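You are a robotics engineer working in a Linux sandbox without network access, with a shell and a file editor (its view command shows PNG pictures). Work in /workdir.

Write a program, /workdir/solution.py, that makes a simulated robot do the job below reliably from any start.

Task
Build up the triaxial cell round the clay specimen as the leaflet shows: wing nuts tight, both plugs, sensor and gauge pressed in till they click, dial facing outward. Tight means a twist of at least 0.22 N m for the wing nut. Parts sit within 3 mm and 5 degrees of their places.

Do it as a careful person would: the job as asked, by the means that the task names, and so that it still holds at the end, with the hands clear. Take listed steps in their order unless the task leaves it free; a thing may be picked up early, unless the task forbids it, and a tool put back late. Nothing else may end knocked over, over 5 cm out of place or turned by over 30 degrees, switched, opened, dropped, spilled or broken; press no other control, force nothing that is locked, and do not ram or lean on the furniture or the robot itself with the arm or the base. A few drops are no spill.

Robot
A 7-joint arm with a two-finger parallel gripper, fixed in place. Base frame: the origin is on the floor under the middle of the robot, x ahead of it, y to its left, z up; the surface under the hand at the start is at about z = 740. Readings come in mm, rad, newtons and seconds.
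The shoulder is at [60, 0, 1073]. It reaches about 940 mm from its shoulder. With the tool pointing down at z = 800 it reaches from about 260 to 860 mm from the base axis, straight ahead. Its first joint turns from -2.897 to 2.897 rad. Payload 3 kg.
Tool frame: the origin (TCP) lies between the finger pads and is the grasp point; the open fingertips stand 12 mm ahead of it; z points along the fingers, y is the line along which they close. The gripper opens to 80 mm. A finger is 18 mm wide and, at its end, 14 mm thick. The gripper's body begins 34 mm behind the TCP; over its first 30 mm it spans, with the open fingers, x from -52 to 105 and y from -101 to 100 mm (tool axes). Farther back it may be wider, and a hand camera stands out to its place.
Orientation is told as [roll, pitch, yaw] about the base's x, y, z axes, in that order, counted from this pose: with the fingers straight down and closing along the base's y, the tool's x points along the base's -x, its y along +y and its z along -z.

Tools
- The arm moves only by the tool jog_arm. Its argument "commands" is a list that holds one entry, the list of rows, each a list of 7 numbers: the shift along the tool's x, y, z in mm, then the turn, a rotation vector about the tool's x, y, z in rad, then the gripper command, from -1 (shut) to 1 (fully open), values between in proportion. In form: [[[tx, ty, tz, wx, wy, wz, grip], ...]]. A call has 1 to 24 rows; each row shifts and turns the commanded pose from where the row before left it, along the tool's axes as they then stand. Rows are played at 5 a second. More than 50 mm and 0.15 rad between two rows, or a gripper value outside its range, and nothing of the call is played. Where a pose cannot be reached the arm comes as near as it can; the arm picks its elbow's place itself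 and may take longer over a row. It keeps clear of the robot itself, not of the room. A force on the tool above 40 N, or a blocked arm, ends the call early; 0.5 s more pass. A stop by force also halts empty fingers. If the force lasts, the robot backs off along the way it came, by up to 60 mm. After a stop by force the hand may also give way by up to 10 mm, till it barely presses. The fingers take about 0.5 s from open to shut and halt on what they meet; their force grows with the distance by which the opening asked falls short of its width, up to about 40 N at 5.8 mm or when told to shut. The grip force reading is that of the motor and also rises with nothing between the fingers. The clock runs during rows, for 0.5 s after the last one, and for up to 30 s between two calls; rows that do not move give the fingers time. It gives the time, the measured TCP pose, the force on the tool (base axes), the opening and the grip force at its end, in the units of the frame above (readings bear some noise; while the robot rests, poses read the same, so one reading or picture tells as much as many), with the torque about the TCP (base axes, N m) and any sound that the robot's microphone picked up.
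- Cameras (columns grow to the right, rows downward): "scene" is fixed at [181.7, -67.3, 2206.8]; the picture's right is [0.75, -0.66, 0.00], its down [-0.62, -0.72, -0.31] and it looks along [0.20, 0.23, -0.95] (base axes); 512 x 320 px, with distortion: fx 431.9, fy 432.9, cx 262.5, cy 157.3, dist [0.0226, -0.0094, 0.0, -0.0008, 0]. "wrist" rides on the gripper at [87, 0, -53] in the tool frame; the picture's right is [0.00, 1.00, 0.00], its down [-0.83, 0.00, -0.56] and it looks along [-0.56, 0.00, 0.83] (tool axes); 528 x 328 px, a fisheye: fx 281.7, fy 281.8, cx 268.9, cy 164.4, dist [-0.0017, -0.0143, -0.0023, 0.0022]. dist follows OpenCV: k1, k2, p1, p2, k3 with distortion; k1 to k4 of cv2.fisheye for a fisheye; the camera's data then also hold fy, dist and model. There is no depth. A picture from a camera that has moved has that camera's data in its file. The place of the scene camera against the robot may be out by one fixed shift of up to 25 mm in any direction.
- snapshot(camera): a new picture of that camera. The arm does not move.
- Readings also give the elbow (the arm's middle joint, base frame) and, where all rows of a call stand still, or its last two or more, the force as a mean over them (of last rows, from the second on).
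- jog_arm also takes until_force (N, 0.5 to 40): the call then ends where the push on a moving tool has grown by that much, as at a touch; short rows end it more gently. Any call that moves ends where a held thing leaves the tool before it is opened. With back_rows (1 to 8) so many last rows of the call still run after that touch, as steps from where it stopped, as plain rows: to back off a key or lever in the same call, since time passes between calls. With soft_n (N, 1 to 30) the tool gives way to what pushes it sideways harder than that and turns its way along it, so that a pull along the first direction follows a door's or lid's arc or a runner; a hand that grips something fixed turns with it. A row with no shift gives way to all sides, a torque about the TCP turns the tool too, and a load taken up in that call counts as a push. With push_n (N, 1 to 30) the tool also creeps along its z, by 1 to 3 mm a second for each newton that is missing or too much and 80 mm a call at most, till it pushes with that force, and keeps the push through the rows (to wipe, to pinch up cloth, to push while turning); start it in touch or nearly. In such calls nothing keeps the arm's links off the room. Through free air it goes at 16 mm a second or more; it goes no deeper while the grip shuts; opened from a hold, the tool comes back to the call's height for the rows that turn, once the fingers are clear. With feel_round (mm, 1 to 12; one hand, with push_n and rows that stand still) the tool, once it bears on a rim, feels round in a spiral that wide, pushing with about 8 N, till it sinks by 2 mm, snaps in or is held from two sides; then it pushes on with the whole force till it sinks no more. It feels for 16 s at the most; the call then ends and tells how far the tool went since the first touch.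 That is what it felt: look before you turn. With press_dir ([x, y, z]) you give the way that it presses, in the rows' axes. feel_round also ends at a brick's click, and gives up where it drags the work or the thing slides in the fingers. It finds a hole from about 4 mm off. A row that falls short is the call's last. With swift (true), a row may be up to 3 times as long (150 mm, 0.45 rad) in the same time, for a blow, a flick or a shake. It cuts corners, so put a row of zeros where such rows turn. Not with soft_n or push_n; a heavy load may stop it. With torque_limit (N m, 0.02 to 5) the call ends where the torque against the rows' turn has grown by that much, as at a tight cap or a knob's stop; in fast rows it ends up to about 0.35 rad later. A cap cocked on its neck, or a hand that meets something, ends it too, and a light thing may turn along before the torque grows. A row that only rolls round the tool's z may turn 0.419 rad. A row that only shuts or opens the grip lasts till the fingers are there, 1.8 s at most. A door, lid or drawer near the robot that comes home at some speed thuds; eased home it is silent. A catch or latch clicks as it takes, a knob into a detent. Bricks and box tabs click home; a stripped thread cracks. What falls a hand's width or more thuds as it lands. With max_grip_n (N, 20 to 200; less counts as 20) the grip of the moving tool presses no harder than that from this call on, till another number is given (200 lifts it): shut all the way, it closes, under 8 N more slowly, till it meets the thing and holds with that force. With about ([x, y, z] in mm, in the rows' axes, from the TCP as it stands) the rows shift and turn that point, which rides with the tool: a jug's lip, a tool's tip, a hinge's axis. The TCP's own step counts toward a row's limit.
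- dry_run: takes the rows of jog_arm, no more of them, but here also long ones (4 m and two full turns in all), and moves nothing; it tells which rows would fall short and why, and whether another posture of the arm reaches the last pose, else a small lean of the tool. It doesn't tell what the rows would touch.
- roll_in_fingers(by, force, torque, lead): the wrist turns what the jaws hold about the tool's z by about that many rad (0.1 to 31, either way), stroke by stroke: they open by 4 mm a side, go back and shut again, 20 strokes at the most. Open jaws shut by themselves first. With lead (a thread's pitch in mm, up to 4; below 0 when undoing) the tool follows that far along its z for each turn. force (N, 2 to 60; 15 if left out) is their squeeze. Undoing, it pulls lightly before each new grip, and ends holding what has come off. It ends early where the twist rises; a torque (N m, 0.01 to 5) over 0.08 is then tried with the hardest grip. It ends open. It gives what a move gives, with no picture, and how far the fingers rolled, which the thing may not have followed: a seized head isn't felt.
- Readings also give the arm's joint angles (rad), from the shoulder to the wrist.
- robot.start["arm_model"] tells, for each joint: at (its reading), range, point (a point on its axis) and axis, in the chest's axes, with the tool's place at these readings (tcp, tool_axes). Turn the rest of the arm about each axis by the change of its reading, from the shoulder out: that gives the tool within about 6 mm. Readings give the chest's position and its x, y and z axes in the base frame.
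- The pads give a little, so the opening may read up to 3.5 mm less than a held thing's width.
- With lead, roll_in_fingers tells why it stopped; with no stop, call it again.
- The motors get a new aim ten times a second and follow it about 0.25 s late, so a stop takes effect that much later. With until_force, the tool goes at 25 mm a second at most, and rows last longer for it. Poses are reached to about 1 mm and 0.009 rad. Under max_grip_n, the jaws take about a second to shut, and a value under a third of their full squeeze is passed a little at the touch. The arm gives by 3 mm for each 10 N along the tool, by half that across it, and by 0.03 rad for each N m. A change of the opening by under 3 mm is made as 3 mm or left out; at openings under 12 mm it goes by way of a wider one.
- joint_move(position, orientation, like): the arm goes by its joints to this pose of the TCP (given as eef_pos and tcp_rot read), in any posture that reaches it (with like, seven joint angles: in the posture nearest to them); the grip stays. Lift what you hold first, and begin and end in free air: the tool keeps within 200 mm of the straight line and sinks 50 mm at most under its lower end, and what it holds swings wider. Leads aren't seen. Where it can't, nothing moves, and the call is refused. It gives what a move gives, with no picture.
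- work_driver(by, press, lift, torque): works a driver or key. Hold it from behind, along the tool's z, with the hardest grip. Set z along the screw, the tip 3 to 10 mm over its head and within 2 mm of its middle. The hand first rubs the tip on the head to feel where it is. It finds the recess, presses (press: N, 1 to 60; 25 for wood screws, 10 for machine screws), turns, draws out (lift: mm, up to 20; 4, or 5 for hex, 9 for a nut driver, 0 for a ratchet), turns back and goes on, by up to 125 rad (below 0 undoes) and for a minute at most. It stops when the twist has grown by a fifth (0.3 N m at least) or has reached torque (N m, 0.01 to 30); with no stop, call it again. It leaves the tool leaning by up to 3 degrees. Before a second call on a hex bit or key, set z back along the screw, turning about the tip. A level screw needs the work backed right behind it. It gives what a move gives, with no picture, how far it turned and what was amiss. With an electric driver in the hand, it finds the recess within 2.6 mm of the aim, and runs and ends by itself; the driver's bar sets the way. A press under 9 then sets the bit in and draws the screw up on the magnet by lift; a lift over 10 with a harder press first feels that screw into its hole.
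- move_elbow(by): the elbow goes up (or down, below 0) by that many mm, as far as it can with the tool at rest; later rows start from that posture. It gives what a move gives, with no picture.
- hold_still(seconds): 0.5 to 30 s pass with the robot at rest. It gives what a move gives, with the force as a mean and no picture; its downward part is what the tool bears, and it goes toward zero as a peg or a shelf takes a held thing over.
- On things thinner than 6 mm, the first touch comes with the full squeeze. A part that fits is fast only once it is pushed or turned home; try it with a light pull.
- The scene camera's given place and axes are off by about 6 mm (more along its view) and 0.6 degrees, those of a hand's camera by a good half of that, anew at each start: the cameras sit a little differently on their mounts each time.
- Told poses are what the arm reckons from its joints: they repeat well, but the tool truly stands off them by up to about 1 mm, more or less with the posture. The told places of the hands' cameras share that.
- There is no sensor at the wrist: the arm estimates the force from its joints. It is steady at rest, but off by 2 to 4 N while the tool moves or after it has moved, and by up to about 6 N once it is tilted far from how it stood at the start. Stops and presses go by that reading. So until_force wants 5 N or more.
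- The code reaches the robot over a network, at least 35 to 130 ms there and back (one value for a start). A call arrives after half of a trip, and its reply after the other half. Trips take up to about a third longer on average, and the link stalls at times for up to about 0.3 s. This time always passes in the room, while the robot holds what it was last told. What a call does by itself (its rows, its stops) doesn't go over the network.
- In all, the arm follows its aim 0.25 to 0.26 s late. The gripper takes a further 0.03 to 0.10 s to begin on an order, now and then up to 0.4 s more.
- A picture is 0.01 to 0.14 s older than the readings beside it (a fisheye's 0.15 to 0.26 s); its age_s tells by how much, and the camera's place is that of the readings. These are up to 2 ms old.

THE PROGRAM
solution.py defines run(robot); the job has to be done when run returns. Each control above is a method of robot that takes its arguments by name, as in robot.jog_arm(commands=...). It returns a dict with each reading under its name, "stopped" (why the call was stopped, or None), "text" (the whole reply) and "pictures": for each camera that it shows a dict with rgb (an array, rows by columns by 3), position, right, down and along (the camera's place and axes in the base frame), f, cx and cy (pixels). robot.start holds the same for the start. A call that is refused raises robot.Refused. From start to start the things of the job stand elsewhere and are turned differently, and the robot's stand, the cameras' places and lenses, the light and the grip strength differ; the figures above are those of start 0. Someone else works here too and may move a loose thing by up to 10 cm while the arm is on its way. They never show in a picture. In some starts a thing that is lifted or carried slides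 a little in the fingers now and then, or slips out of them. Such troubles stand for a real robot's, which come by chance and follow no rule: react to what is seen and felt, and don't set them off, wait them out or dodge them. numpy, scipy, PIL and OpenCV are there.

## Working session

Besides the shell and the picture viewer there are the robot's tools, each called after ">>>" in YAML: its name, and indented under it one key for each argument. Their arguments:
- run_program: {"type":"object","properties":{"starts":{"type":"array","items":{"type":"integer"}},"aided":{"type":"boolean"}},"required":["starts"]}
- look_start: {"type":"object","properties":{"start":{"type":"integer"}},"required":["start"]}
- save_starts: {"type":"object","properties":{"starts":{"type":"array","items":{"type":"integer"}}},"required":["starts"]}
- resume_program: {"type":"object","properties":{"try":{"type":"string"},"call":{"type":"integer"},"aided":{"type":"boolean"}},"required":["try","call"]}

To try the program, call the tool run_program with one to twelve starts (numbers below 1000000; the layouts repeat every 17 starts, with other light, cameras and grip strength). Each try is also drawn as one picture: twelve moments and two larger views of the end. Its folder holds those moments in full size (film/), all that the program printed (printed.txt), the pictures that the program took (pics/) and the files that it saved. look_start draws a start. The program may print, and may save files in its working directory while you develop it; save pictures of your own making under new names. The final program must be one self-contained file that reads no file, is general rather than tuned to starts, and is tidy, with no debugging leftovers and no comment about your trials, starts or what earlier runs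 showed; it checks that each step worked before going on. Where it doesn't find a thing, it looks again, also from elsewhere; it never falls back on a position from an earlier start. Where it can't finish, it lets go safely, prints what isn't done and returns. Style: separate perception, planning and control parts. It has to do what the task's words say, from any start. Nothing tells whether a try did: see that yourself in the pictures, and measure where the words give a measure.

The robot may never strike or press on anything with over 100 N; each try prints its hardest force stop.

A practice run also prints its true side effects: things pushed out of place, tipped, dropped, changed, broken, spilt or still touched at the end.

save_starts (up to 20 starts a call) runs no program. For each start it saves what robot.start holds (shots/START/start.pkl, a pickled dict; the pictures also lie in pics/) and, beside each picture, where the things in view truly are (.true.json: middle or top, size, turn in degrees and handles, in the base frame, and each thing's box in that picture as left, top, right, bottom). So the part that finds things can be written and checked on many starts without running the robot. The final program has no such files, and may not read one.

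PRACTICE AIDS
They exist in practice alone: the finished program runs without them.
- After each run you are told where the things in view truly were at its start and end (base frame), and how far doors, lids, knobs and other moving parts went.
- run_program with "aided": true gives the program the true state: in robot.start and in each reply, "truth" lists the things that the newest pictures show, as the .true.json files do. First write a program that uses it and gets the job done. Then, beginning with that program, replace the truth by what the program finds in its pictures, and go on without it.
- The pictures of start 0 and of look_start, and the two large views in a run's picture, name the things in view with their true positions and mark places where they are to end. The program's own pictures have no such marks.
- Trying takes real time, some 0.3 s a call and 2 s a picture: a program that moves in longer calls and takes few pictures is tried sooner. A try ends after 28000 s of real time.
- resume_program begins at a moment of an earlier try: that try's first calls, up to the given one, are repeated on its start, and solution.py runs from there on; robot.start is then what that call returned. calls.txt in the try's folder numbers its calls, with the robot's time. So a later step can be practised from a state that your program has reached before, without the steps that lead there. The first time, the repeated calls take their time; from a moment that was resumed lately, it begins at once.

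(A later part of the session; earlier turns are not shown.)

```bash
cd /workdir; cat src/s34* src/s36*
```

```text
# ============================================================================
# Perception, 3: finding things
# ============================================================================

def lying(axis_height, roll=0.0):
    return shift(z=axis_height) @ ON_ITS_BACK @ turn_z(roll)


class Rest:
    """A way in which a kind of thing rests, and its look from above at the height where it shows best."""

    def __init__(self, kind, pose, level, headings=1, turns=1, cell=2.4):
        self.kind, self.level, self.cell = kind, level, cell
        self.headings = np.arange(headings) * 2 * math.pi / headings
        self.turns = np.arange(turns) * 2 * math.pi / turns if turns >= headings else np.linspace(-1, 1, turns) * math.pi / headings
        eye = apply(inverse(pose), (0.1, 0.2, 5000))
        (points, tangents), (spots, paints) = SHAPES[kind].outline(eye), SHAPES[kind].coat(eye)
        points, tangents, spots = apply(pose, points), tangents @ pose[:3, :3].T, apply(pose, spots)
        near = (np.abs(points[:, 2] - level) < 5 * cell) & (np.abs(tangents[:, 2]) < 0.9)
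        anchor = (points[near].min(0) + points[near].max(0)) * (0.5, 0.5, 0)
        self.pose, self.points = frame(-anchor) @ pose, points[near] - anchor
        self.normals = unit(np.cross(tangents[near], UP))
        near = np.abs(spots[:, 2] - level) < 5 * cell
        self.spots = {paint: spots[near & (paints == paint)] - anchor for paint in sorted(set(paints[near]))}
        self.size = float(np.hypot(*self.points[:, :2].T).max())

    def kernel(self, points, weights):
        half = int(self.size / self.cell) + 2
        kernel = np.zeros((2 * half + 1, 2 * half + 1), np.float32)
        cells = np.clip(np.rint(points[:, :2] / self.cell).astype(int) + half, 0, 2 * half)
        np.add.at(kernel, (cells[:, 1], cells[:, 0]), weights)
        return kernel

    def merit(self, plan, yaw):
        """For each cell of the plan, how well the thing would fit there with this heading."""
        spin = turn_z(yaw)
        points, ways = apply(spin, self.points), doubled(apply(spin, self.normals)) / len(self.points)
        layers = [(plan.edges[k], self.kernel(points, ways[:, k])) for k in (0, 1)]
        layers += [(plan.busy, self.kernel(points, 0.3 / len(points)))] * (self.kind == "nut")
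        total = sum(len(spots) ** 0.25 for spots in self.spots.values())
        layers += [(plan.painted(paint), self.kernel(apply(spin, spots), 0.5 * len(spots) ** -0.75 / total))
                   for paint, spots in self.spots.items()]
        return sum(cv2.filter2D(layer, -1, kernel, borderType=cv2.BORDER_CONSTANT) for layer, kernel in layers)

    def candidates(self, plan, centre, reach, count):
        """The thing at its likeliest places on the plan."""
        allowed, things = plan.seen & (np.linalg.norm(plan.places - centre[:2], axis=-1) < reach), []
        allowed &= np.linalg.norm(plan.places, axis=-1) > 270
        places, merits = plan.places[allowed], np.array([self.merit(plan, yaw)[allowed] for yaw in self.headings])
        best = merits.max(0)
        least = max(0.03, 0.3 * best.max(initial=0))
        while len(things) < count and best.max(initial=0) > least:
            k = best.argmax()
            things.append(Thing(self.kind, shift(*places[k], TABLE_Z) @ turn_z(self.headings[merits[:, k].argmax()]) @ self.pose))
            best[np.linalg.norm(places - places[k], axis=1) < self.size + 4] = -1
        return things


LEVEL = np.eye(4)
WORK_AREA = (-100, -1000), (1150, 1000)
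RESTS = [Rest("base", LEVEL, 22, 60, 5, 4.5), Rest("leaflet", LEVEL, 6, 72, 7, 7.0), Rest("head", LEVEL, 22, 7, 48, 4.5),
         Rest("tray", LEVEL, 6, 48, 5, 4.5), Rest("rack", LEVEL, 22, 60, 5, 4.5),
         Rest("ring", shift(z=RAIL_TOP), 22), Rest("ring", LEVEL, 6), Rest("disc", shift(z=RAIL_TOP), 22), Rest("disc", LEVEL, 6),
         Rest("wall", LEVEL, WALL_HEIGHT), Rest("wall", LEVEL, 0), Rest("specimen", LEVEL, 75), Rest("cap", LEVEL, 22),
         Rest("gauge", lying(11), 22, 12, 30), Rest("gauge", lying(11, math.pi), 22, 12, 30), Rest("holder", LEVEL, 12),
         Rest("sensor", lying(11), 12, 7, 24), Rest("red plug", lying(9.5), 12, 3, 18), Rest("vent plug", lying(8), 12, 3, 18),
         Rest("nut", lying(9.5), 12, 16, 24), Rest("nut", LEVEL, 12, 7, 14), Rest("ram", LEVEL, 75)]


class Plan:
    """Pictures laid together as a view from above, which is true for whatever lies at one height."""

    def __init__(self, pictures, known, window, level, cell):
        self.corner, self.cell = np.array(window[0], float), cell
        columns, rows = 8 * np.ceil(np.subtract(window[1], window[0]) / (8 * cell)).astype(int)
        coarse = np.mgrid[-4.5:rows + 8:8, -4.5:columns + 8:8][::-1].transpose(1, 2, 0) * cell + self.corner
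        coarse = np.dstack([coarse, np.full(coarse.shape[:2], TABLE_Z + level)])
        sums = np.zeros((rows, columns, 7), np.float32)
        for picture in pictures:
            sight, pixels = picture.eye - coarse, picture.project(coarse)
            worth = np.maximum(sight[..., 2], 0) ** 4 / (sight ** 2).sum(-1) ** 3 * 300 ** 2
            left, top, wide, high = cv2.boundingRect((picture.shows(pixels) & (worth > 0.03)).astype(np.uint8))
            if not wide:
                continue
            left, top, right, bottom = max(left - 2, 0), max(top - 2, 0), left + wide + 2, top + high + 2
            spread = np.dstack([pixels, worth])[top:bottom, left:right].astype(np.float32)
            x, y, worth = cv2.split(cv2.resize(spread, None, fx=8, fy=8)[8:-8, 8:-8])
            worth *= cv2.remap(uncovered(picture, known, level), x, y, cv2.INTER_NEAREST)
            tones, standout = (cv2.remap(image, x, y, cv2.INTER_LINEAR, borderMode=cv2.BORDER_REPLICATE)
                               for image in (picture.tones, picture.standout))
            layers = cv2.merge([edge_field(tones, picture.floor * 1.2), tones, standout, np.ones_like(worth)])
            sums[8 * top:8 * top + len(x), 8 * left:8 * left + x.shape[1]] += layers * worth[..., None]
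        self.seen = sums[..., 6] > 0.03
        self.places = np.mgrid[:rows, :columns][::-1].transpose(1, 2, 0) * cell + self.corner
        means = sums / np.maximum(sums[..., 6:], 0.03)
        self.edges = cv2.split(cv2.GaussianBlur(means[..., :2], (0, 0), 0.6))
        self.busy = cv2.magnitude(*self.edges)
        self.tints, self.paints = pictures[0].camera.tints(means[..., 2:5], means[..., 5]), {}

    def painted(self, paint):
        if paint not in self.paints:
            self.paints[paint] = (likeness(self.tints, paint) * self.seen).astype(np.float32)
        return self.paints[paint]


def uncovered(picture, things, level):
    """Which pixels show neither the hand nor one of these things, where it would hide what lies at this level."""
    covered = np.zeros_like(picture.free)
    for thing in things:
        for lump in thing.shape.lumps:
            points = apply(thing.pose, lump)
            seen = apply(inverse(picture.pose), points[points[:, 2] > TABLE_Z + level - 30])
            seen = seen[seen[:, 2] > 0.2 * np.linalg.norm(seen, axis=1)]
            if len(seen) > 2:
                pixels = np.rint(picture.camera.pixels(seen)).astype(np.int32)
                cv2.fillConvexPoly(covered, cv2.convexHull(pixels), 1)
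    return picture.free & (1 - cv2.dilate(covered, np.ones((5, 5), np.uint8)))


def overlap(a, b):
    """How deep two things would reach into each other."""
    if np.linalg.norm(a.middle - b.middle) > a.shape.size + b.shape.size:
        return 0.0
    if a.kind == b.kind and np.linalg.norm(a.middle - b.middle) < 0.7 * a.shape.size:
        return a.shape.size
    small, large = sorted((a, b), key=lambda thing: thing.shape.size)
    return -float(large.shape.distance(apply(inverse(large.pose) @ small.pose, small.shape.skin)).min())


def outside(things, places):
    """How far the places lie outside the part of the bench that the things take up."""
    if len(things) < 4:
        return np.zeros(places.shape[:-1])
    points = np.vstack([apply(thing.pose, thing.shape.skin) for thing in things])
    sides = ConvexHull(points[points[:, 2] < TABLE_Z + 25, :2]).equations
    return functools.reduce(np.maximum, (places[..., :2] @ side[:2] + side[2] for side in sides))


def window_round(centre, reach):
    return np.maximum(centre[:2] - reach, WORK_AREA[0]), np.minimum(centre[:2] + reach, WORK_AREA[1])


def search_ball(pictures, known, centre, reach):
    """The polished ball has no outline to speak of. It shows as a small, sharp glint with little round it."""
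    found, cell = [], 0.7 if reach < 50 else 1.5
    plan = Plan(pictures, known, window_round(centre, reach + 25), 9.7, cell)

    def mean(layer, radius, hole=0.0):
        kernel = disk(radius / cell).astype(np.float32)
        if hole:
            kernel -= np.pad(disk(hole / cell), (len(kernel) - len(disk(hole / cell))) // 2)
        return cv2.filter2D(layer.astype(np.float32), -1, kernel / kernel.sum())

    glint = plan.painted("steel") * np.clip(plan.tints[..., 1] / 0.1 + 1.5, 0, 1)
    core = mean(glint, 4.6)
    roundness = mean(plan.busy, 7) - np.hypot(*(mean(layer, 7) for layer in plan.edges))
    merit = np.sqrt(np.maximum(core * roundness, 0)) * np.exp(-2 * mean(plan.busy, 14, 10)) * mean(plan.seen, 11) ** 3
    merit *= np.linalg.norm(plan.places - centre[:2], axis=-1) < reach
    merit /= 1 + (np.maximum(outside(known, plan.places), 0) / 180) ** 2
    while len(found) < 3 and merit.max() > 0.05:
        near = np.linalg.norm(plan.places - plan.places[np.unravel_index(merit.argmax(), merit.shape)], axis=-1)
        place = np.average(plan.places[near < 6], axis=0, weights=np.maximum(core[near < 6] - 0.7 * core[near < 6].max(), 0))
        found.append((float(merit.max()), Thing("ball", shift(*place, TABLE_Z + 7))))
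        merit[near < 20] = 0
    return found


def search(kinds, pictures, known, centre, reach):
    """Everything within reach of the centre that may be of one of these kinds, with its merit, the likeliest first."""
    if kinds == ["ball"]:
        return search_ball(pictures, known, centre, reach)
    plans, found = {}, []
    window = window_round(centre, reach + max(SHAPES[kind].size for kind in kinds))
    for rest in RESTS:
        if rest.kind in kinds:
            key = rest.level, rest.cell
            plan = plans[key] = plans.get(key) or Plan(pictures, known, window, *key)
            for rough in rest.candidates(plan, centre, reach, 2 + 3 * kinds.count(rest.kind) + 4 * (len(rest.turns) < 9)):
                views = best_views(rough, pictures)
                if not views:
                    continue
                span = 4 + min(0.8 * rest.size, 18) * (len(rest.turns) > 1)
                for thing in comb(rough, views[:3], known, rest.turns, span, 0.5 + 0.55 * rest.cell, 1 + len(rest.turns) // 12):
                    if len(rest.turns) > 1:
                        thing = comb(thing, views[:3], known, np.diff(rest.turns[:2]) * np.linspace(-0.7, 0.7, 5), 3, 1)[0]
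                    settle(thing, views, known, reaches=(rest.cell + 0.6, 2, 1.5))
                    if all(overlap(thing, other) < 4 for other in known):
                        found.append((Evidence(thing, views, known).merit, thing))
    return sorted(found, key=lambda pair: -pair[0])
# ============================================================================
# Perception, 4: what is believed to be on the bench
# ============================================================================

# Things are looked for in rounds, plain ones first, so that they are not taken for the faint ones.
ROUNDS = [["base"], ["leaflet", "head", "rack", "ring", "tray"],
          ["disc", "disc", "specimen", "cap", "gauge", "sensor", "red plug", "vent plug", "holder"],
          ["wall", "nut", "nut", "nut", "nut"], ["ram"], ["ball"]]
LEAST_MERIT = {"leaflet": 0.5, "wall": 0.04, "ram": 0.08, "nut": 0.08}
FURNISHINGS = ("base", "leaflet", "rack", "tray")


def turn_to_vent(head, pictures):
    """The head looks the same after a quarter turn, but for its vent. Turns it so that the vent lies on a dark spot."""
    def darkness(pose):
        points = np.r_[VENT_PLACE, HEAD_TOP] + np.vstack([1.2 * circle(8), 5.5 * circle(8)])
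        depths = []
        for picture in pictures:
            pixels = picture.project(apply(pose, points))
            if picture.shows(pixels).all() and not head.shape.hides(points, apply(inverse(pose), picture.eye)).any():
                spot, round_it = sample(picture.tones, pixels)[:, 2].reshape(2, -1)
                depths.append(np.sort(round_it)[1] - spot.mean())
        return max(depths, default=0.1)
    head.pose = max((head.pose @ turn_z(k * math.pi / 2) for k in range(4)), key=darkness)


def add_details(thing, pictures, others):
    if thing.kind == "head":
        turn_to_vent(thing, pictures)
    if thing.kind in ("nut", "gauge") and not thing.upright:
        thing.pose = tilted(thing, pictures, others).pose


class Bench:
    """The things found so far, and the ways in which new pictures correct them."""

    def __init__(self, camera):
        self.camera, self.things, self.footprint, self.traces = camera, [], [], []

    def all(self, kind):
        return [thing for thing in self.things if thing.kind == kind]

    def one(self, kind):
        return next(iter(self.all(kind)), None)

    def loose(self, kind):
        """Of the things of this kind that are not fitted yet, the one that showed best."""
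        return max((thing for thing in self.all(kind) if not thing.fitted), key=lambda thing: thing.merit, default=None)

    def besides(self, thing):
        return [other for other in self.things if other is not thing]

    def missing(self):
        kinds = sum(ROUNDS, [])
        for thing in self.things:
            kinds.remove(thing.kind)
        return kinds

    def find(self, kinds, pictures, centre, reach):
        """Looks for things of these kinds round the centre, and takes in those that are found."""
        for round_ in ROUNDS:
            wanted = [kind for kind in kinds if kind in round_]
            if not wanted:
                continue
            known = [thing for thing in self.things if thing.kind != "tray" or not {"disc", "ring"} & set(wanted)]
            for merit, thing in search(wanted, pictures, known, centre, reach):
                if (thing.kind in wanted and merit > LEAST_MERIT.get(thing.kind, 0.12)
                        and all(overlap(thing, other) < 4 for other in self.things)):
                    thing.merit = merit
                    add_details(thing, best_views(thing, pictures), self.things)
                    wanted.remove(thing.kind)
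                    self.things.append(thing)
        self.traces = [(kind, place) for kind, place in self.traces if kind in self.missing() + [None]]

    def lose(self, thing, place=None):
        """Forgets a thing, but for the place round which it may be."""
        self.things.remove(thing)
        self.traces.append((thing.kind, np.r_[(thing.middle if place is None else place)[:2], TABLE_Z]))

    def surroundings(self, thing):
        """What a thing can hide behind, or cannot reach into. The tray carries things."""
        return [other for other in self.besides(thing) if other.kind != "tray" or thing.kind not in ("disc", "ring")]

    def move(self, thing, pose):
        """The cell moves as a whole with its base or its head, and whatever stands in the rack moves with the rack."""
        change, cell = pose @ inverse(thing.pose), thing.kind == "base" or thing.kind == "head" and thing.fitted
        for other in self.besides(thing):
            if cell and (other.fitted or other.kind == "base") or other.racked and thing.kind == "rack":
                other.pose = change @ other.pose
        thing.pose = pose

    def confirm(self, thing, pictures):
        """Corrects the pose of a thing that should be about where it was. Tells whether the pictures bear it out."""
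        others = self.surroundings(thing)
        if thing.kind == "ball":
            trials = search_ball(pictures, others, thing.middle, 20)
        else:
            turns = np.radians(range(0, 180, 12)) if thing.kind == "nut" and thing.upright else [0.0]
            trials = [Thing(thing.kind, thing.pose)]
            for height in {-thing.vague, 0.0, thing.vague}:
                trials += comb(Thing(thing.kind, raised(thing.pose, height)), pictures, others, turns, 6 if thing.fitted else 12, 1.2, 2)
            trials = [(favour * Evidence(settle(trial, pictures, others), pictures, others).merit, trial)
                      for trial, favour in zip(trials, [1.15] + [1] * 6)]
            if thing.kind not in FURNISHINGS and not thing.upright:
                trials += search([thing.kind], pictures, others, thing.middle, 20)
        merit, best = max(trials, key=lambda pair: pair[0], default=(0.0, thing))
        self.noted = merit
        if merit < 0.7 * LEAST_MERIT.get(thing.kind, 0.12):
            return False
        if thing.kind in ("nut", "gauge") and not best.leaning and not best.upright:
            best = tilted(best, pictures, others)
        self.move(thing, best.pose)
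        return True

    def relocate(self, thing, pictures):
        """Finds a thing that has been moved along with all that it carries."""
        others = [other for other in self.besides(thing) if not other.fitted and not other.racked]
        for merit, found in search([thing.kind], pictures, others, thing.middle, 160)[:1]:
            if merit > 0.08:
                self.move(thing, found.pose)

    def calibrate_by_fingers(self, pictures):
        align_fingers(self.camera, pictures)
        calibrate(self.camera, pictures, [], [])

    def calibrate_by_base(self, finger_pictures, pictures):
        """Takes the bench's grey from round the base, and refines the camera's seat with the base's many edges."""
        base = self.one("base")
        spots = np.vstack([base.pose[:3, 3] + radius * circle(60) for radius in (160, 220)])
        greys = [sample(p.rgb, p.project(spots))[p.shows(p.project(spots))] for p in pictures]
        self.camera.grey = np.median(np.vstack(greys), axis=0).astype(np.float32)
        calibrate(self.camera, finger_pictures, [(base, best_views(base, pictures, 6))], self.things)

    def calibrate_by_all(self, finger_pictures, pictures):
        plain = [thing for thing in self.things if thing.kind in ("base", "head", "rack", "ring", "disc", "cap", "holder")]
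        calibrate(self.camera, finger_pictures, [(t, best_views(t, pictures, 5)) for t in plain], self.things, (2.5, 2, 1.5))
```

```bash
cd /workdir; cat src/s40* src/s42* src/s50*
```

```text
# ============================================================================
# Planning, 1: the arm's kinematics and the room it needs
# ============================================================================

EASY_POSTURE = np.array([0.0, 0.15, 0.0, 2.05, 0.0, 0.95, 0.0])


def stacked(places, axes):
    poses = np.tile(np.eye(4), (len(places), 1, 1))
    poses[:, :3, 3], poses[:, :3, :3] = places, axes
    return poses


def lifted(poses, heights):
    return stacked(poses[:, :3, 3] + np.outer(heights, UP), poses[:, :3, :3])


class Kinematics:
    """Forward and inverse kinematics, for many joint sets at once, from the model that the robot tells."""

    def __init__(self, start):
        model = start["arm_model"]
        self.low, self.high = np.array(model["range"]).T
        points = np.array(model["point"] + [model["tcp"]]) + start["chest position"]
        axes, tool = unit(model["axis"]), np.array(model["tool_axes"]).T
        for k, angle in enumerate(model["at"]):
            back = turn(-angle * axes[k])[:3, :3]
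            points[k + 1:] = (points[k + 1:] - points[k]) @ back.T + points[k]
            axes[k + 1:], tool = axes[k + 1:] @ back.T, back @ tool
        self.shoulder, self.steps, self.axes = points[0], np.diff(points, axis=0), axes
        self.tool = Rotation.from_matrix(tool).as_matrix()
        self.spins = [np.cross(np.eye(3), axis) for axis in axes]

    def links(self, q):
        """For each joint its place and the axes of the link after it, and the place of the TCP."""
        place, axes = np.tile(self.shoulder, (len(q), 1)), np.eye(3)
        places, frames = [], []
        for k, spin in enumerate(self.spins):
            sin, cos = np.sin(q[:, k])[:, None, None], np.cos(q[:, k])[:, None, None]
            axes = axes @ (np.eye(3) + sin * spin + (1 - cos) * (spin @ spin))
            places.append(place)
            frames.append(axes)
            place = place + axes @ self.steps[k]
        return places, frames, place

    def forward(self, q):
        _, frames, tcp = self.links(np.atleast_2d(q))
        return stacked(tcp, frames[-1] @ self.tool)

    def wrist_frames(self, q):
        """The frames of the forearm and of the wrist, both at the sixth joint."""
        places, frames, _ = self.links(q)
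        return [stacked(places[5], frames[k]) for k in (4, 5)]

    def azimuth(self, place):
        return heading(np.asarray(place) - self.shoulder)

    def radius(self, place):
        return float(np.linalg.norm((np.asarray(place) - self.shoulder)[:2]))

    def around(self, azimuth, radius, z):
        return np.r_[self.shoulder[:2] + radius * np.array([math.cos(azimuth), math.sin(azimuth)]), z]

    def first_guesses(self, poses):
        wrist = poses[:, :3, 3] - 200 * poses[:, :3, 2] - self.shoulder
        q = np.tile(EASY_POSTURE, (len(poses), 1))
        q[:, 0] = np.arctan2(wrist[:, 1], wrist[:, 0])
        yaw = np.arctan2(-poses[:, 1, 0] - poses[:, 0, 1], poses[:, 1, 1] - poses[:, 0, 0])
        middle = (self.low[6] + self.high[6]) / 2
        q[:, 6] = np.clip(middle + wrap(q[:, 0] - yaw - middle), self.low[6] + 0.1, self.high[6] - 0.1)
        return q

    def reach(self, poses):
        """Joint angles with the elbow up, and how much room is left: below 0 the pose is out of reach."""
        poses = np.asarray(poses)
        guesses = self.first_guesses(poses)
        q, room = guesses.copy(), np.full(len(poses), -1.0)
        near = np.linalg.norm(poses[:, :3, 3] - 207 * poses[:, :3, 2] - self.shoulder, axis=1) < 810
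        for twist in (0.0, -1.4, 1.4):
            open_ = np.flatnonzero(near & (room < 0.15))
            if len(open_):
                found, left = self.solve(poses[open_], guesses[open_] + twist * np.array([0, 0, 0, 0, 1, 0, -0.8]))
                better = left > room[open_]
                q[open_[better]], room[open_[better]] = found[better], left[better]
        return q, room

    def solve(self, poses, seeds, rounds=30, elbow_pull=0.3):
        poses = np.asarray(poses)
        q = np.array(np.broadcast_to(seeds, (len(poses), 7)), float)
        for step in range(rounds):
            places, frames, tcp = self.links(q)
            twist = Rotation.from_matrix(poses[:, :3, :3] @ np.swapaxes(frames[-1] @ self.tool, 1, 2)).as_rotvec()
            miss = np.c_[(poses[:, :3, 3] - tcp) / 400, twist]
            axes = np.stack([axes @ axis for axes, axis in zip(frames, self.axes)], 1)
            J = np.swapaxes(np.concatenate([np.cross(axes, tcp[:, None] - np.stack(places, 1)) / 400, axes], 2), 1, 2)
            wish = np.clip(self.low + 0.3 - q, 0, None) - np.clip(q - self.high + 0.3, 0, None)
            wish[:, 2] -= elbow_pull * q[:, 2]
            wish *= step < rounds - 6
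            pull = np.linalg.solve(J @ np.swapaxes(J, 1, 2) + 1e-3 * np.eye(6), miss[..., None] - J @ wish[..., None])
            move = wish + (np.swapaxes(J, 1, 2) @ pull)[..., 0]
            q = np.clip(q + move / np.maximum(1, np.abs(move).max(1, keepdims=True) / 0.4), self.low, self.high)
        room = np.minimum(np.minimum(q - self.low, self.high - q).min(1) - 0.04, q[:, 3] - 0.6)
        return q, np.where(np.abs(miss).max(1) < 2e-3, room, -1.0)


class Space:
    """The bench as a map of heights, one cell a millimetre. Where the hand has room, it can also rise freely."""

    MARGINS = (1, 2, 4, 7, 12, 20)
    EXTREMES = np.array([(110.0, 0, -70), (0, 104, -60), (0, -104, -60), (0, 0, 0), (-53, 0, -70), (0, 0, -200)])

    def __init__(self, kinematics, things, headroom):
        """On its way the hand stays over the headroom, in case something is not where it is thought to be."""
        self.kinematics, self.headroom = kinematics, headroom
        points = np.vstack([apply(thing.pose, thing.shape.skin) for thing in things] + [[(500, 0, TABLE_Z)]])
        self.corner = np.floor(points[:, :2].min(0)) - 30
        cells = np.rint(points[:, :2] - self.corner).astype(int)
        heights = np.zeros(cells.max(0) + 30, np.float32)
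        np.maximum.at(heights, (cells[:, 0], cells[:, 1]), (points[:, 2] - TABLE_Z).astype(np.float32))
        heights = cv2.morphologyEx(heights, cv2.MORPH_CLOSE, np.ones((5, 5), np.uint8))
        self.maps, grown = {}, 0
        for margin in self.MARGINS:
            self.maps[margin] = heights = cv2.dilate(heights, disk(margin - grown))
            grown = margin

    def lack(self, poses, points, margin, least=0.0):
        """How far each pose must rise for its points to stand over everything within the margin of them."""
        heights, lacks = self.maps[margin], []
        for chunk in np.array_split(np.asarray(poses, np.float32).reshape(-1, 4, 4), 1 + len(poses) // 100):
            x, y, z = np.swapaxes(chunk[:, :3, :3] @ points.T.astype(np.float32) + chunk[:, :3, 3:], 0, 1)
            rows = np.clip(x - np.float32(self.corner[0] - 0.5), 0, heights.shape[0] - 1).astype(np.intp)
            columns = np.clip(y - np.float32(self.corner[1] - 0.5), 0, heights.shape[1] - 1).astype(np.intp)
            lacks.append((np.maximum(heights[rows, columns], least) - z).max(1, initial=-np.inf) + TABLE_Z)
        return np.concatenate(lacks)

    def arm_lack(self, q):
        forearm, wrist = self.kinematics.wrist_frames(q)
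        return np.maximum(self.lack(forearm, FOREARM_POINTS, 12), self.lack(wrist, WRIST_POINTS, 12))

    def crowds_robot(self, poses):
        offsets = (poses[:, :2, :3] @ self.EXTREMES.T + poses[:, :2, 3:]) - self.kinematics.shoulder[:2, None]
        return np.linalg.norm(offsets, axis=1).min(1) < 190

    def grade(self, poses, fingers):
        """From 0, where the hand would touch something, to 4, where it has ample room."""
        grades, left = np.zeros(len(poses), int), np.flatnonzero(~self.crowds_robot(poses))
        for grade, (near, far) in enumerate(((1, 4), (2, 4), (4, 7), (7, 12)), 1):
            left = left[self.lack(poses[left], fingers, near) < 0.0]
            left = left[self.lack(poses[left], HAND_POINTS, far) < -1.5 * grade]
            grades[left] = grade
        return grades

    def cruise_lack(self, poses, carried):
        """How far the poses must rise for the hand to travel safely. The points of fingers and load are carried."""
        return np.maximum(0, self.lack(poses, np.vstack([HAND_POINTS, carried]), 20, self.headroom) + 15)
# ============================================================================
# Planning, 2: ways through the air, and places to look from
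# ============================================================================

def upper_hull(values):
    """The least concave run of values that nowhere lies under these."""
    corners = [0]
    while corners[-1] < len(values) - 1:
        last = corners[-1]
        slopes = (values[last + 1:] - values[last]) / np.arange(1, len(values) - last)
        corners.append(last + 1 + int(slopes.argmax()))
    return np.interp(np.arange(len(values)), corners, values[corners])


def routes(space, joints, start, goal, carried):
    """Ways from the start up, over everything on the bench and down to the goal: the most direct one first."""
    kinematics = space.kinematics
    ends = [q[0] for q, room in (kinematics.reach([goal]), kinematics.solve([goal], joints, 40)) if room[0] > -0.5]
    for end, pull in itertools.product(ends, (0.0, 0.4, 0.8)):
        count = 3 + int(max(np.abs(end - joints).max() / 0.07, gap(start, goal)[0] / 15) + 20 * pull)
        shares = np.linspace(0, 1, count)[:, None]
        q = joints + shares * (end - joints)
        q[:, 1:6] += pull * np.sin(math.pi * shares) * (EASY_POSTURE[1:6] - q[:, 1:6])
        poses = kinematics.forward(q)
        poses[0], poses[-1] = start, goal
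        heights = upper_hull(poses[:, 2, 3] + np.maximum(space.cruise_lack(poses, carried), space.arm_lack(q) + 20))
        poses = lifted(poses, heights - poses[:, 2, 3])
        if kinematics.solve(poses, q)[1].min() > -0.2 and not space.crowds_robot(poses[2:-2]).any():
            yield [*poses, goal]


def ring_of_views(kinematics, azimuths, radius, lean):
    """High views that sweep over the bench, clear of anything that may stand on it."""
    return [tool_pose(kinematics.around(azimuth, radius, TABLE_Z + 290), azimuth, lean)
            for azimuth in azimuths if abs(azimuth) < math.radians(101)]


def close_view(space, spot, side=0.0):
    """A low view down on the spot, or None. The camera is on the robot's side of it, or that much to one side."""
    kinematics = space.kinematics
    azimuth, radius = kinematics.azimuth(spot), kinematics.radius(spot)
    place = kinematics.around(azimuth, np.clip(radius, 330, 760), spot[2] + 110)
    lean = float(np.clip((radius - 730) / 350, 0, 0.5))
    swings = np.array([0, -0.5, 0.5, -1.0, 1.0])
    poses = np.array([tool_pose(place, azimuth, lean) @ turn_z(side + swing) for swing in swings])
    rises = space.cruise_lack(poses, finger_points(80))
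    poses = lifted(poses, rises)
    fine = (kinematics.reach(poses)[1] > 0.05) & ~space.crowds_robot(poses)
    return poses[np.where(fine, rises + 25 * np.abs(swings), np.inf).argmin()] if fine.any() else None


def easiest(space, poses):
    """Of these tool poses, the one that leaves hand and arm the most room."""
    poses = np.array(poses)
    return poses[np.argmax(space.grade(poses, np.zeros((0, 3))) + 10 * np.minimum(space.kinematics.reach(poses)[1], 0.5))]


def tour(spots, start, apart=85.0):
    """A few places such that each spot is near one of them, in an order that makes a short way."""
    spots, stops = np.array(spots), []
    while len(spots):
        near = np.linalg.norm(spots[:, None, :2] - spots[:, :2], axis=2) < apart
        group = near[near.sum(1).argmax()]
        stops.append(spots[group].mean(0))
        spots = spots[~group]
    ordered = [start]
    while stops:
        ordered.append(stops.pop(int(np.argmin([np.linalg.norm(stop - ordered[-1]) for stop in stops]))))
    return ordered[1:]
# ============================================================================
# Planning, 3: ways to hold each part
# ============================================================================

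CLOSING_ALONG_X = turn_z(math.pi / 2) @ FINGERS_DOWN
TIP_ROOM, HUB_TIPS, HUB_TOP = 1.0, 4.0, 12.0

# For each part: the opening on it, the height of the fingertips over its foot, and the height of its axis when it lies.
GRIPS = {"ring": (64.3, 1.2, None), "disc": (38.0, 1.0, None), "specimen": (38.0, 52.0, 19.0), "cap": (38.0, 2.8, 19.0),
         "ball": (14.0, -5.6, None), "wall": (66.3, 129.8, None), "head": (32.0, 20.8, None), "nut": (45.6, 3.0, 9.5),
         "ram": (22.0, 56.0, 11.0), "vent plug": (16.0, 9.5, 8.0), "red plug": (19.0, 14.0, 9.5),
         "sensor": (22.0, 34.0, 11.0), "gauge": (50.0, 39.5, 11.0)}
HELD_FROM_INSIDE = {"ring": 70.0, "wall": 80.0}
GENTLE = {"specimen": 20.0, "ball": 20.0}


class Hold:
    """The tool's pose in a part's frame, and the opening that the fingers have on the part.

    Only an exact hold fixes the part well enough to put it into something.
    """

    def __init__(self, kind, pose, width, exact, cost):
        self.kind, self.pose, self.width, self.exact, self.cost = kind, pose, width, exact, cost

    def slack(self, spare):
        """The opening that leaves so much room to the part."""
        return self.width - 1.4 * spare if self.kind in HELD_FROM_INSIDE else min(80.0, self.width + spare)

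    def takes(self, width):
        """Whether this reading of the opening fits the hold. The pads give a little."""
        return -4 < width - self.width < 2 if self.exact else 4 < width < self.width + 4

    def clears(self, shape):
        fingers = shape.distance(apply(self.pose, finger_points(self.slack(6))))
        return fingers.min() > 1 and shape.distance(apply(self.pose, HAND_POINTS)).min() > 3


def tip_drop(lean):
    """How far the lowest corner of a fingertip lies under the TCP."""
    return TIP_AHEAD * abs(math.cos(lean)) + 8.8 * abs(math.sin(lean))


def pinches(kind, centre, lean, width, exact=True, cost=0.0):
    """A pinch along the x of the centre's frame, leaning from its z toward its -y, with the camera on either side."""
    return [Hold(kind, centre @ turn_x(lean) @ CLOSING_ALONG_X @ turn_z(flip), width, exact, cost) for flip in (0, math.pi)]


def standing_holds(kind):
    width, tips, _ = GRIPS[kind]
    holds = []
    for lean in np.radians((0, 8, 16, 24, 32, 40, 50)[:4 if kind in HELD_FROM_INSIDE else 7]):
        cost = 6 * lean ** 2
        if kind == "nut":
            holds += pinches(kind, shift(z=HUB_TIPS + tip_drop(lean)) @ turn_z(math.pi / 2), lean, 19.0, lean == 0, cost)
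        else:
            holds += pinches(kind, shift(z=tips + tip_drop(lean)), lean, width, cost=cost)
    return holds


def over_the_bench(kind, tilt):
    """How far the TCP stays over the axis of a lying part, for the fingertips to clear the bench."""
    return max(0.0, tip_drop(tilt) + TIP_ROOM - GRIPS[kind][2])


def lying_holds(kind, rises=(0.0,)):
    """Holds across a part that lies with its -y upward."""
    width, tips, _ = GRIPS[kind]
    holds = []
    for tilt, rise in itertools.product(np.radians((-50, -40, -30, -15, 0, 15, 30, 40, 50)), rises):
        lean, cost = math.pi / 2 + tilt, 1.0 + 2.5 * rise + abs(tilt)
        above = shift(y=-over_the_bench(kind, tilt) - rise)
        if kind == "gauge":
            for about in np.radians(range(-90, 90, 30)):
                holds += pinches(kind, above @ shift(z=53.6) @ turn_y(about), lean, width, cost=cost + 3 * abs(about))
        elif kind == "nut":
            holds += pinches(kind, above @ shift(z=18), lean, width, False, cost)
        else:
            holds += pinches(kind, above @ shift(z=tips + tip_drop(lean)), lean, width, cost=cost)
    return holds


@functools.cache
def makeshift_holds(kind):
    """Rough holds from all sides of a lying part, for want of room: wherever the pads would bear against each other."""
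    shape, holds = SHAPES[kind], []
    skin = cloud(shape.hull, 1.0)
    for about, tilt in itertools.product(np.radians(range(0, 180, 15)), np.radians(range(-45, 46, 15))):
        for side in np.arange(-5, 6) * max(4.0, shape.size / 6):
            centre = shift(0, -over_the_bench(kind, tilt), shape.middle[2]) @ turn_y(about) @ shift(z=side)
            points = apply(inverse(centre @ turn_x(math.pi / 2 + tilt) @ CLOSING_ALONG_X), skin)
            narrow, met, wide = (points[(np.abs(points[:, 0]) < 9 + more) & (points[:, 2] < TIP_AHEAD + more)] for more in (-2, 0, 2))
            if len(narrow) < 50:
                continue
            low, high = met[:, 1].min(), met[:, 1].max()
            left, right = met[met[:, 1] < low + 0.3, ::2], met[met[:, 1] > high - 0.3, ::2]
            skew = np.linalg.norm(left[:, None] - right, axis=2).min() / (high - low)
            steep = np.ptp(wide[:, 1]) - np.ptp(narrow[:, 1])
            if skew < 0.4 and steep < 3.2 and 6 < high - low < 72:
                cost = 4 + 15 * skew + 2 * steep + abs(tilt) + 0.1 * abs(side)
                holds += pinches(kind, centre @ shift(-(low + high) / 2), math.pi / 2 + tilt, round(high - low), False, cost)
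    return holds


def spun(holds, change, exact=True):
    return [Hold(hold.kind, change @ hold.pose, hold.width, hold.exact and exact, hold.cost) for hold in holds]


def levelled(part):
    """The pose that a lying part would have if it did not lean on anything, turned about where it is pinched."""
    up = part.pose[:3, 1] * np.sign(part.pose[2, 1])
    pivot = frame(apply(part.pose, (0, 0, 53.6 if part.kind == "gauge" else 17.5)))
    pose = pivot @ turn(unit(np.cross(up, UP)) * angle_between(up, UP)) @ inverse(pivot) @ part.pose
    return raised(pose, TABLE_Z + GRIPS[part.kind][2] - pose[2, 3])


def holds_for(part):
    """The usual holds for the part and the makeshift ones, as far as only the fingers' pads meet it."""
    kind, usual, makeshift = part.kind, standing_holds(part.kind), []
    if GRIPS[kind][2]:
        usual += lying_holds(kind, (0.0, 2.5, 5.0) if part.leaning and kind == "gauge" else (0.0,))
        makeshift += [] if part.upright else makeshift_holds(kind)
    if kind in ("nut", "gauge"):
        usual, makeshift = usual + spun(usual, turn_z(math.pi)), makeshift + spun(makeshift, turn_z(math.pi))
        if part.leaning:
            level = inverse(part.pose) @ levelled(part)
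            usual += spun(lying_holds(kind), level, False) + spun(lying_holds(kind), level @ turn_z(math.pi), False)
            makeshift = spun(makeshift, level)
    if kind == "head":
        usual = [hold for angle in np.radians(range(0, 360, 15)) for hold in spun(usual, turn_z(angle))]
    return [hold for hold in usual if hold.clears(part.shape)], makeshift
```

```bash
cd /workdir; cat src/s52* src/s60*
```

```text
# ============================================================================
# Planning, 4: the leaflet's steps, and the transfers that bring a part to its seat
# ============================================================================

class Seat:
    """A part's place on its host, the way it goes in, and how far over that place it is let go."""

    def __init__(self, name, kind, host, place, way, release=0.0):
        self.name, self.kind, self.host, self.place, self.way, self.release = name, kind, host, place, way, release
        self.part = None

    def pose(self, bench):
        return bench.one(self.host).pose @ shift(*self.place)


def leaflet_seats():
    specimen, upper_disc, cap = PEDESTAL_TOP + DISC_THICK + np.cumsum([0, 76, DISC_THICK])
    wall = PLATE_TOP + RING_THICK
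    head = wall + WALL_HEIGHT - HEAD_UNDER
    return [Seat("sealing ring", "ring", "base", (0, 0, PLATE_TOP), "set", 12.0),
            Seat("lower disc", "disc", "base", (0, 0, PEDESTAL_TOP), "set"),
            Seat("specimen", "specimen", "base", (0, 0, specimen), "set"),
            Seat("upper disc", "disc", "base", (0, 0, upper_disc), "set"),
            Seat("loading cap", "cap", "base", (0, 0, cap), "set"),
            Seat("ball", "ball", "base", (0, 0, cap + 23), "drop", 3.5),
            Seat("cell wall", "wall", "base", (0, 0, wall), "slide"),
            Seat("cell head", "head", "base", (0, 0, head), "slide"),
            *[Seat(f"wing nut {k + 1}", "nut", "head", (*place, HEAD_TOP), "screw", 7.0) for k, place in enumerate(ROD_PLACES)],
            Seat("vent plug", "vent plug", "head", (*VENT_PLACE, HEAD_TOP - 8), "press"),
            Seat("loading ram", "ram", "head", (0, 0, cap + 30 - head), "slide"),
            *[Seat(kind, kind, "base", (*place, PORT_TOP - 11), "press") for kind, place in PORT_PLACES.items()]]


ANY_SPIN = [turn_z(angle) for angle in np.radians(range(0, 360, 15))]
HALF_TURNS = ANY_SPIN[::12]
TOPPLING = [shift(z=9.5 * abs(math.sin(tilt))) @ turn_x(tilt) @ spin for tilt in (0.0, -0.22, 0.22) for spin in HALF_TURNS]
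RACKED = {"vent plug": (3.5, 8.0), "red plug": (4.5, 11.0), "sensor": (4.5, 11.0), "gauge": (4.5, 11.0), "ram": (6.4, 20.0)}
SPARES = ((11.0, 0.0), (6.0, 4.0))
CRAMPED = np.array([np.inf, 12.0, 5.0, 1.5, 0.0])


class Stand:
    """A pose in which a part can be left, the spins about its z that make no difference, and the way it gets there."""

    def __init__(self, pose, spins, way="set", host=None, cost=0.0):
        self.pose, self.spins, self.way, self.host, self.cost = pose, spins, way, host, cost


def own_spins(kind, pose):
    if kind in ("head", "gauge"):
        return [LEVEL]
    return HALF_TURNS if kind == "nut" or abs(pose[2, 2]) < 0.5 else ANY_SPIN


def respun(part, like):
    """Of the poses in which the part would look the same, the one that is nearest to the given one."""
    spins = own_spins(part.kind, part.pose)
    if spins is ANY_SPIN:
        spins = [turn_z(heading(part.pose[:3, :3].T @ like[:3, 0]))]
    return min((part.pose @ spin for spin in spins), key=lambda pose: gap(pose, like)[1])


class Transfer:
    """One pick and place. For each end: the part's pose, spun to suit the hold, and the opening of the free fingers."""

    def __init__(self, hold, start, stand, end, cost):
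        self.hold, self.stand, self.cost = hold, stand, cost
        (self.start, self.start_opening), (self.end, self.end_opening) = start, end


class Planner:
    """Finds the cheapest chain of transfers for a part, by way of free places on the bench and holes in the rack."""

    def __init__(self, space, bench, part):
        self.space, self.bench, self.part = space, bench, part
        self.start = Stand(part.pose, own_spins(part.kind, part.pose))
        usual, self.holds = holds_for(part)
        if self.holds:
            self.rate([self.start])
            fair = [self.holds[k] for k in np.argsort(self.start.arrivals)[:60] if np.isfinite(self.start.arrivals[k])]
            usual += [hold for hold in fair if hold.clears(part.shape)][:24]
        self.holds = usual

    def free_spots(self, count=4):
        """Open places on the bench that are in easy reach and not far from the part."""
        kinematics, others = self.space.kinematics, self.bench.besides(self.part)
        spots = np.mgrid[0:900:15, -900:900:15, TABLE_Z:TABLE_Z + 1].reshape(3, -1).T
        radii = np.linalg.norm(spots[:, :2] - kinematics.shoulder[:2], axis=1)
        keep = (radii > 330) & (radii < 760) & (outside(self.bench.footprint, spots) < -0.7 * self.part.shape.size)
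        spots, radii, room = spots[keep], radii[keep], np.inf
        for other in others:
            points = apply(other.pose, other.shape.skin[::3])
            apart = np.linalg.norm(spots[:, None, :2] - points[:, :2], axis=2) - np.maximum(points[:, 2] - TABLE_Z - 25, 0) / 2
            room = np.minimum(room, apart.min(1) - self.part.shape.size)
        for _, place in self.bench.traces:
            room = np.minimum(room, np.linalg.norm(spots - place, axis=1) - self.part.shape.size - 40)
        costs = 0.1 * np.maximum(70 - room, 0) + np.abs(radii - 540) / 120
        costs += np.linalg.norm(spots - self.part.middle, axis=1) / 300 + np.where(room < 8, np.inf, 0)
        chosen = []
        while len(chosen) < count and np.isfinite(costs.min(initial=np.inf)):
            chosen.append((spots[costs.argmin()], 0.3 * costs.min()))
            costs[np.linalg.norm(spots - chosen[-1][0], axis=1) < 70] = np.inf
        return chosen

    def bench_stands(self):
        kind, stands = self.part.kind, []
        rests = [shift(z=-SHAPES[kind].skin[:, 2].min())] * (kind not in RACKED)
        if kind in RACKED and kind != "ram" or kind == "nut":
            rests += [lying(GRIPS[kind][2], roll) for roll in (0, math.pi)[:1 + (kind == "gauge")]]
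        if self.part.leaning:
            rests.append(raised(self.part.pose, -apply(self.part.pose, self.part.shape.skin)[:, 2].min()))
        for (spot, cost), rest in itertools.product(self.free_spots(), rests):
            middle = apply(rest, SHAPES[kind].middle) * (1, 1, 0)
            spins = TOPPLING if kind == "nut" and rest[2, 2] > 0.9 else own_spins(kind, rest)
            stands += [Stand(frame(spot) @ yaw @ frame(-middle) @ rest, spins, cost=cost)
                       for yaw in ([LEVEL] if spins is ANY_SPIN else ANY_SPIN[::2])]
        return stands

    def rack_stands(self):
        kind, rack = self.part.kind, self.bench.one("rack")
        if kind not in RACKED or rack is None:
            return []
        stands = [Stand(rack.pose @ shift(x, 0, RACK_TOP - RACKED[kind][1]) @ yaw, own_spins(kind, LEVEL), "slide", rack, 4.0)
                  for x, radius in RACK_HOLES if radius == RACKED[kind][0] for yaw in (ANY_SPIN if kind == "gauge" else [LEVEL])]
        others = [other for other in self.bench.besides(self.part) if other is not rack]
        return [stand for stand in stands if all(overlap(Thing(kind, stand.pose), other) < 0.01 for other in others)]

    def ease(self, tools, holds):
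        """For each tool pose, how hard it is for hand and arm to work there, and the opening that suits it."""
        space, costs, openings = self.space, np.full(len(tools), np.inf), np.zeros(len(tools))
        widths = np.array([hold.width for hold in holds])
        fine = (tools[:, 2, 2] < 0.1) & (np.linalg.norm(tools[:, :3, 3] - 207 * tools[:, :3, 2] - space.kinematics.shoulder, axis=1) < 810)
        for width, (spare, extra) in itertools.product(set(widths), SPARES):
            chosen = np.flatnonzero(fine & (widths == width) & (costs > extra))
            if len(chosen):
                opening = holds[chosen[0]].slack(spare)
                cost = extra + CRAMPED[space.grade(tools[chosen], np.vstack([finger_points(opening), finger_points(width)]))]
                openings[chosen[cost < costs[chosen]]] = opening
                costs[chosen] = np.minimum(costs[chosen], cost)
        chosen = np.flatnonzero(np.isfinite(costs))
        if len(chosen):
            q, room = space.kinematics.reach(tools[chosen])
            rises = space.cruise_lack(tools[chosen], finger_points(80)) + self.part.shape.size
            room = np.minimum(room, space.kinematics.solve(lifted(tools[chosen], rises), q, 15)[1])
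            azimuths = np.abs(q[:, 0])
            costs[chosen] += 25 * np.maximum(0.35 - room, 0) + 10 * np.maximum(azimuths - 1.6, 0) + 0.4 * np.abs(q[:, 4])
            costs[chosen[(room < 0.02) | (space.arm_lack(q) > -5)]] = np.inf
        return costs, openings

    def rate(self, stands):
        """For each stand and hold: the cost of working there, and the spin and the opening that go with it."""
        spins = [stand.pose @ np.array(stand.spins) for stand in stands]
        poses = np.array([hold.pose for hold in self.holds])
        tools = (np.concatenate(spins)[:, None] @ poses).reshape(-1, 4, 4)
        costs, openings = (values.reshape(-1, len(poses)) for values in self.ease(tools, self.holds * (len(tools) // len(poses))))
        first, columns = 0, np.arange(len(poses))
        for stand, choices in zip(stands, spins):
            best = first + costs[first:first + len(choices)].argmin(0)
            stand.costs, stand.ends = costs[best, columns], list(zip(choices[best - first], openings[best, columns]))
            stand.arrivals = stand.costs + [hold.cost for hold in self.holds] + stand.cost + 12
            stand.arrivals[[stand.host is not None and not hold.exact for hold in self.holds]] = np.inf
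            first += len(choices)

    def access(self):
        """How hard it is to take the part where it is."""
        self.rate([self.start])
        return float(self.start.arrivals.min()) - 12

    def upright_hold(self):
        """The easiest exact hold on the part where it is, with the part's pose and the opening that go with it."""
        self.rate([self.start])
        k = np.argmin(np.where([hold.exact and hold.cost == 0 for hold in self.holds], self.start.costs, np.inf))
        return self.holds[k], *self.start.ends[k]

    def first_transfer(self, goal=None):
        """The first transfer on the way to the goal, or to any other place if there is no goal. None if there is none."""
        start = self.start
        self.rate([start] + [goal] * bool(goal))
        for tool in self.part.shunned:
            start.costs = start.costs + [15 * (gap(pose @ hold.pose, tool)[1] < 0.4) for hold, (pose, _) in zip(self.holds, start.ends)]
        stands, further = [goal] * bool(goal), [0.0] * bool(goal)
        if not goal or (start.costs + goal.arrivals).min() > 26:
            stops = self.bench_stands() + self.rack_stands()
            if stops:
                self.rate(stops)
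                stands, further = stands + stops, further + list(self.remaining(stops, goal))
        if not stands:
            return None
        totals = start.costs + np.array([stand.arrivals + cost for stand, cost in zip(stands, further)])
        k, h = np.unravel_index(totals.argmin(), totals.shape)
        return Transfer(self.holds[h], start.ends[h], stands[k], stands[k].ends[h], totals[k, h]) if np.isfinite(totals[k, h]) else None

    @staticmethod
    def remaining(stops, goal):
        """For each stop, the cost of the rest of the way: by one more transfer or up to three."""
        if not goal:
            return np.zeros(len(stops))
        costs, arrivals = np.array([stop.costs for stop in stops]), np.array([stop.arrivals for stop in stops])
        rest = (costs + goal.arrivals).min(1)
        for _ in range(2):
            rest = np.minimum(rest, (costs + (arrivals + rest[:, None]).min(0)).min(1))
        return rest


def foreseen(bench, seats, part):
    """The things round a part as they will stand when the seats that come before its own are filled."""
    things = bench.besides(part)
    for seat in itertools.takewhile(lambda seat: seat.kind != part.kind, (seat for seat in seats if not seat.part)):
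        things = [thing for thing in things if thing.fitted or thing.kind != seat.kind]
        host = next(thing for thing in things if thing.kind == seat.host)
        things.append(Thing(seat.kind, host.pose @ shift(*seat.place)))
        things[-1].fitted = True
    return things


def blockers(kinematics, bench, part):
    """The loose parts near a part: first those without which it is easiest to take."""
    def access_without(other):
        return Planner(Space(kinematics, [t for t in bench.besides(part) if t is not other], 80.0), bench, part).access()
    near = [other for other in bench.besides(part) if other.kind in GRIPS and not other.fitted
            and np.linalg.norm(other.middle - part.middle) < 60 + other.shape.size + other.middle[2] - TABLE_Z]
    return sorted(near, key=lambda other: (access_without(other), np.linalg.norm(other.middle - part.middle)))


def goal_of(seat, bench):
    spins = [LEVEL] if seat.kind in ("head", "gauge") else ANY_SPIN
    return Stand(raised(seat.pose(bench), seat.release), spins, seat.way, bench.one(seat.host))
# ============================================================================
# Control, 1: moving the hand and working the fingers
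# ============================================================================

class Trouble(Exception):
    """A step did not go as meant."""


class Unreachable(Trouble):
    """The arm cannot get to a pose."""


class Missing(Trouble):
    """A thing is not where it was thought to be."""


class Slipped(Trouble):
    """What the fingers held has left them."""


class Arm:
    """Turns wishes about the tool's pose into calls on the robot, and keeps the last reading."""

    def __init__(self, robot):
        self.robot, self.reading = robot, robot.start
        self.aim, self.opening, self.heard = self.pose, 80.0, ""

    @property
    def pose(self):
        return pose_of(self.reading)

    @property
    def joints(self):
        return np.array(self.reading["joint angles"])

    @property
    def width(self):
        return self.reading["width"]

    @property
    def clicked(self):
        """Whether a push fit has been heard to go home, and not to come out again."""
        return max(self.heard.rfind("snap"), self.heard.rfind("click")) > self.heard.rfind("pop")

    def call(self, name, **arguments):
        self.reading = getattr(self.robot, name)(**arguments)
        self.heard += self.reading["text"]
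        return self.reading

    def rows(self, steps):
        return [[*map(float, step[:3, 3]), *map(float, turn_vector(step)), self.opening / 40 - 1] for step in steps]

    def can_follow(self, poses):
        """Asks the robot whether it would reach all these poses, one after the other."""
        poses = [self.aim, poses[0], *poses[1:-2:1 + len(poses) // 20], *poses[-2:]]
        try:
            reply = self.robot.dry_run(commands=[self.rows(inverse(a) @ b for a, b in zip(poses, poses[1:]))])
        except self.robot.Refused:
            return False
        return "would fall short" not in reply

    def take_posture(self, pose, joints):
        try:
            self.call("joint_move", position=pose[:3, 3].tolist(), orientation=orientation_of(pose).tolist(),
                      like=joints.tolist())
        except self.robot.Refused as refusal:
            raise Unreachable("the arm has no posture for that pose") from refusal
        self.aim = self.pose

    def jog(self, steps, **options):
        """Plays relative steps, each a frame in the tool's axes. Tells whether something stopped them."""
        rows, stopped = self.rows(steps), False
        for first in range(0, len(rows), 24):
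            reading = self.call("jog_arm", commands=[rows[first:first + 24]], **options)
            stopped = bool(reading["stopped"]) or "out of reach" in reading["text"]
            if stopped:
                break
        self._track(functools.reduce(np.matmul, steps, self.aim), stopped)
        if "left the tool" in self.reading["text"]:
            raise Slipped("the part slipped out of the fingers")
        return stopped

    def _track(self, end, stopped):
        """Reckons where the commanded pose lies now. The readings scatter about it, so they only draw it along."""
        measured = self.pose
        if stopped:
            way = unit(end[:3, 3] - self.aim[:3, 3])
            end = frame(self.aim[:3, 3] + way * (way @ (measured[:3, 3] - self.aim[:3, 3])), end[:3, :3])
        distance, angle = gap(end, measured)
        self.aim = frame(between(end, measured, 1.0 if distance > 1.5 else 0.2)[:3, 3],
                         between(end, measured, 1.0 if angle > 0.012 else 0.1)[:3, :3])

    def follow(self, goals, pace=45.0, **options):
        """Goes through the poses in straight lines, gently at both ends. Tells whether something stopped it."""
        corners = [self.aim] + list(goals)
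        lengths = [max(distance, 330 * angle, 1e-3) for distance, angle in map(gap, corners, corners[1:])]
        marks = np.cumsum([0] + lengths)
        done, stride, poses = 0.0, min(pace, 8.0), corners[:1]
        while done < marks[-1] - 1e-6:
            left = marks[-1] - done
            stride = min(pace, 1.6 * stride, max(6.0, 0.6 * left))
            done = min(marks[-1], done + stride)
            k = min(len(lengths), int(np.searchsorted(marks, done - 1e-9))) - 1
            poses.append(between(corners[k], corners[k + 1], (done - marks[k]) / lengths[k]))
        return self.jog([inverse(a) @ b for a, b in zip(poses, poses[1:])], **options)

    def move(self, *goals, pace=45.0):
        """A move through free air, which must arrive."""
        stopped = self.follow(goals, pace)
        distance, angle = gap(self.pose, goals[-1])
        if stopped or distance > 8 or angle > 0.05:
            raise Trouble("the arm did not arrive")

    def feel(self, goal, force=5.0, pace=3.0):
        """Goes toward the goal till the tool meets something. Tells whether it did."""
        return self.follow([goal], pace, until_force=force)

    def rest(self, seconds=0.5):
        return self.call("hold_still", seconds=seconds)

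    def set_fingers(self, opening, force=200.0):
        self.opening = float(np.clip(opening, 0, 80))
        self.jog([np.eye(4)] * 3, max_grip_n=force)
        return self.width
```

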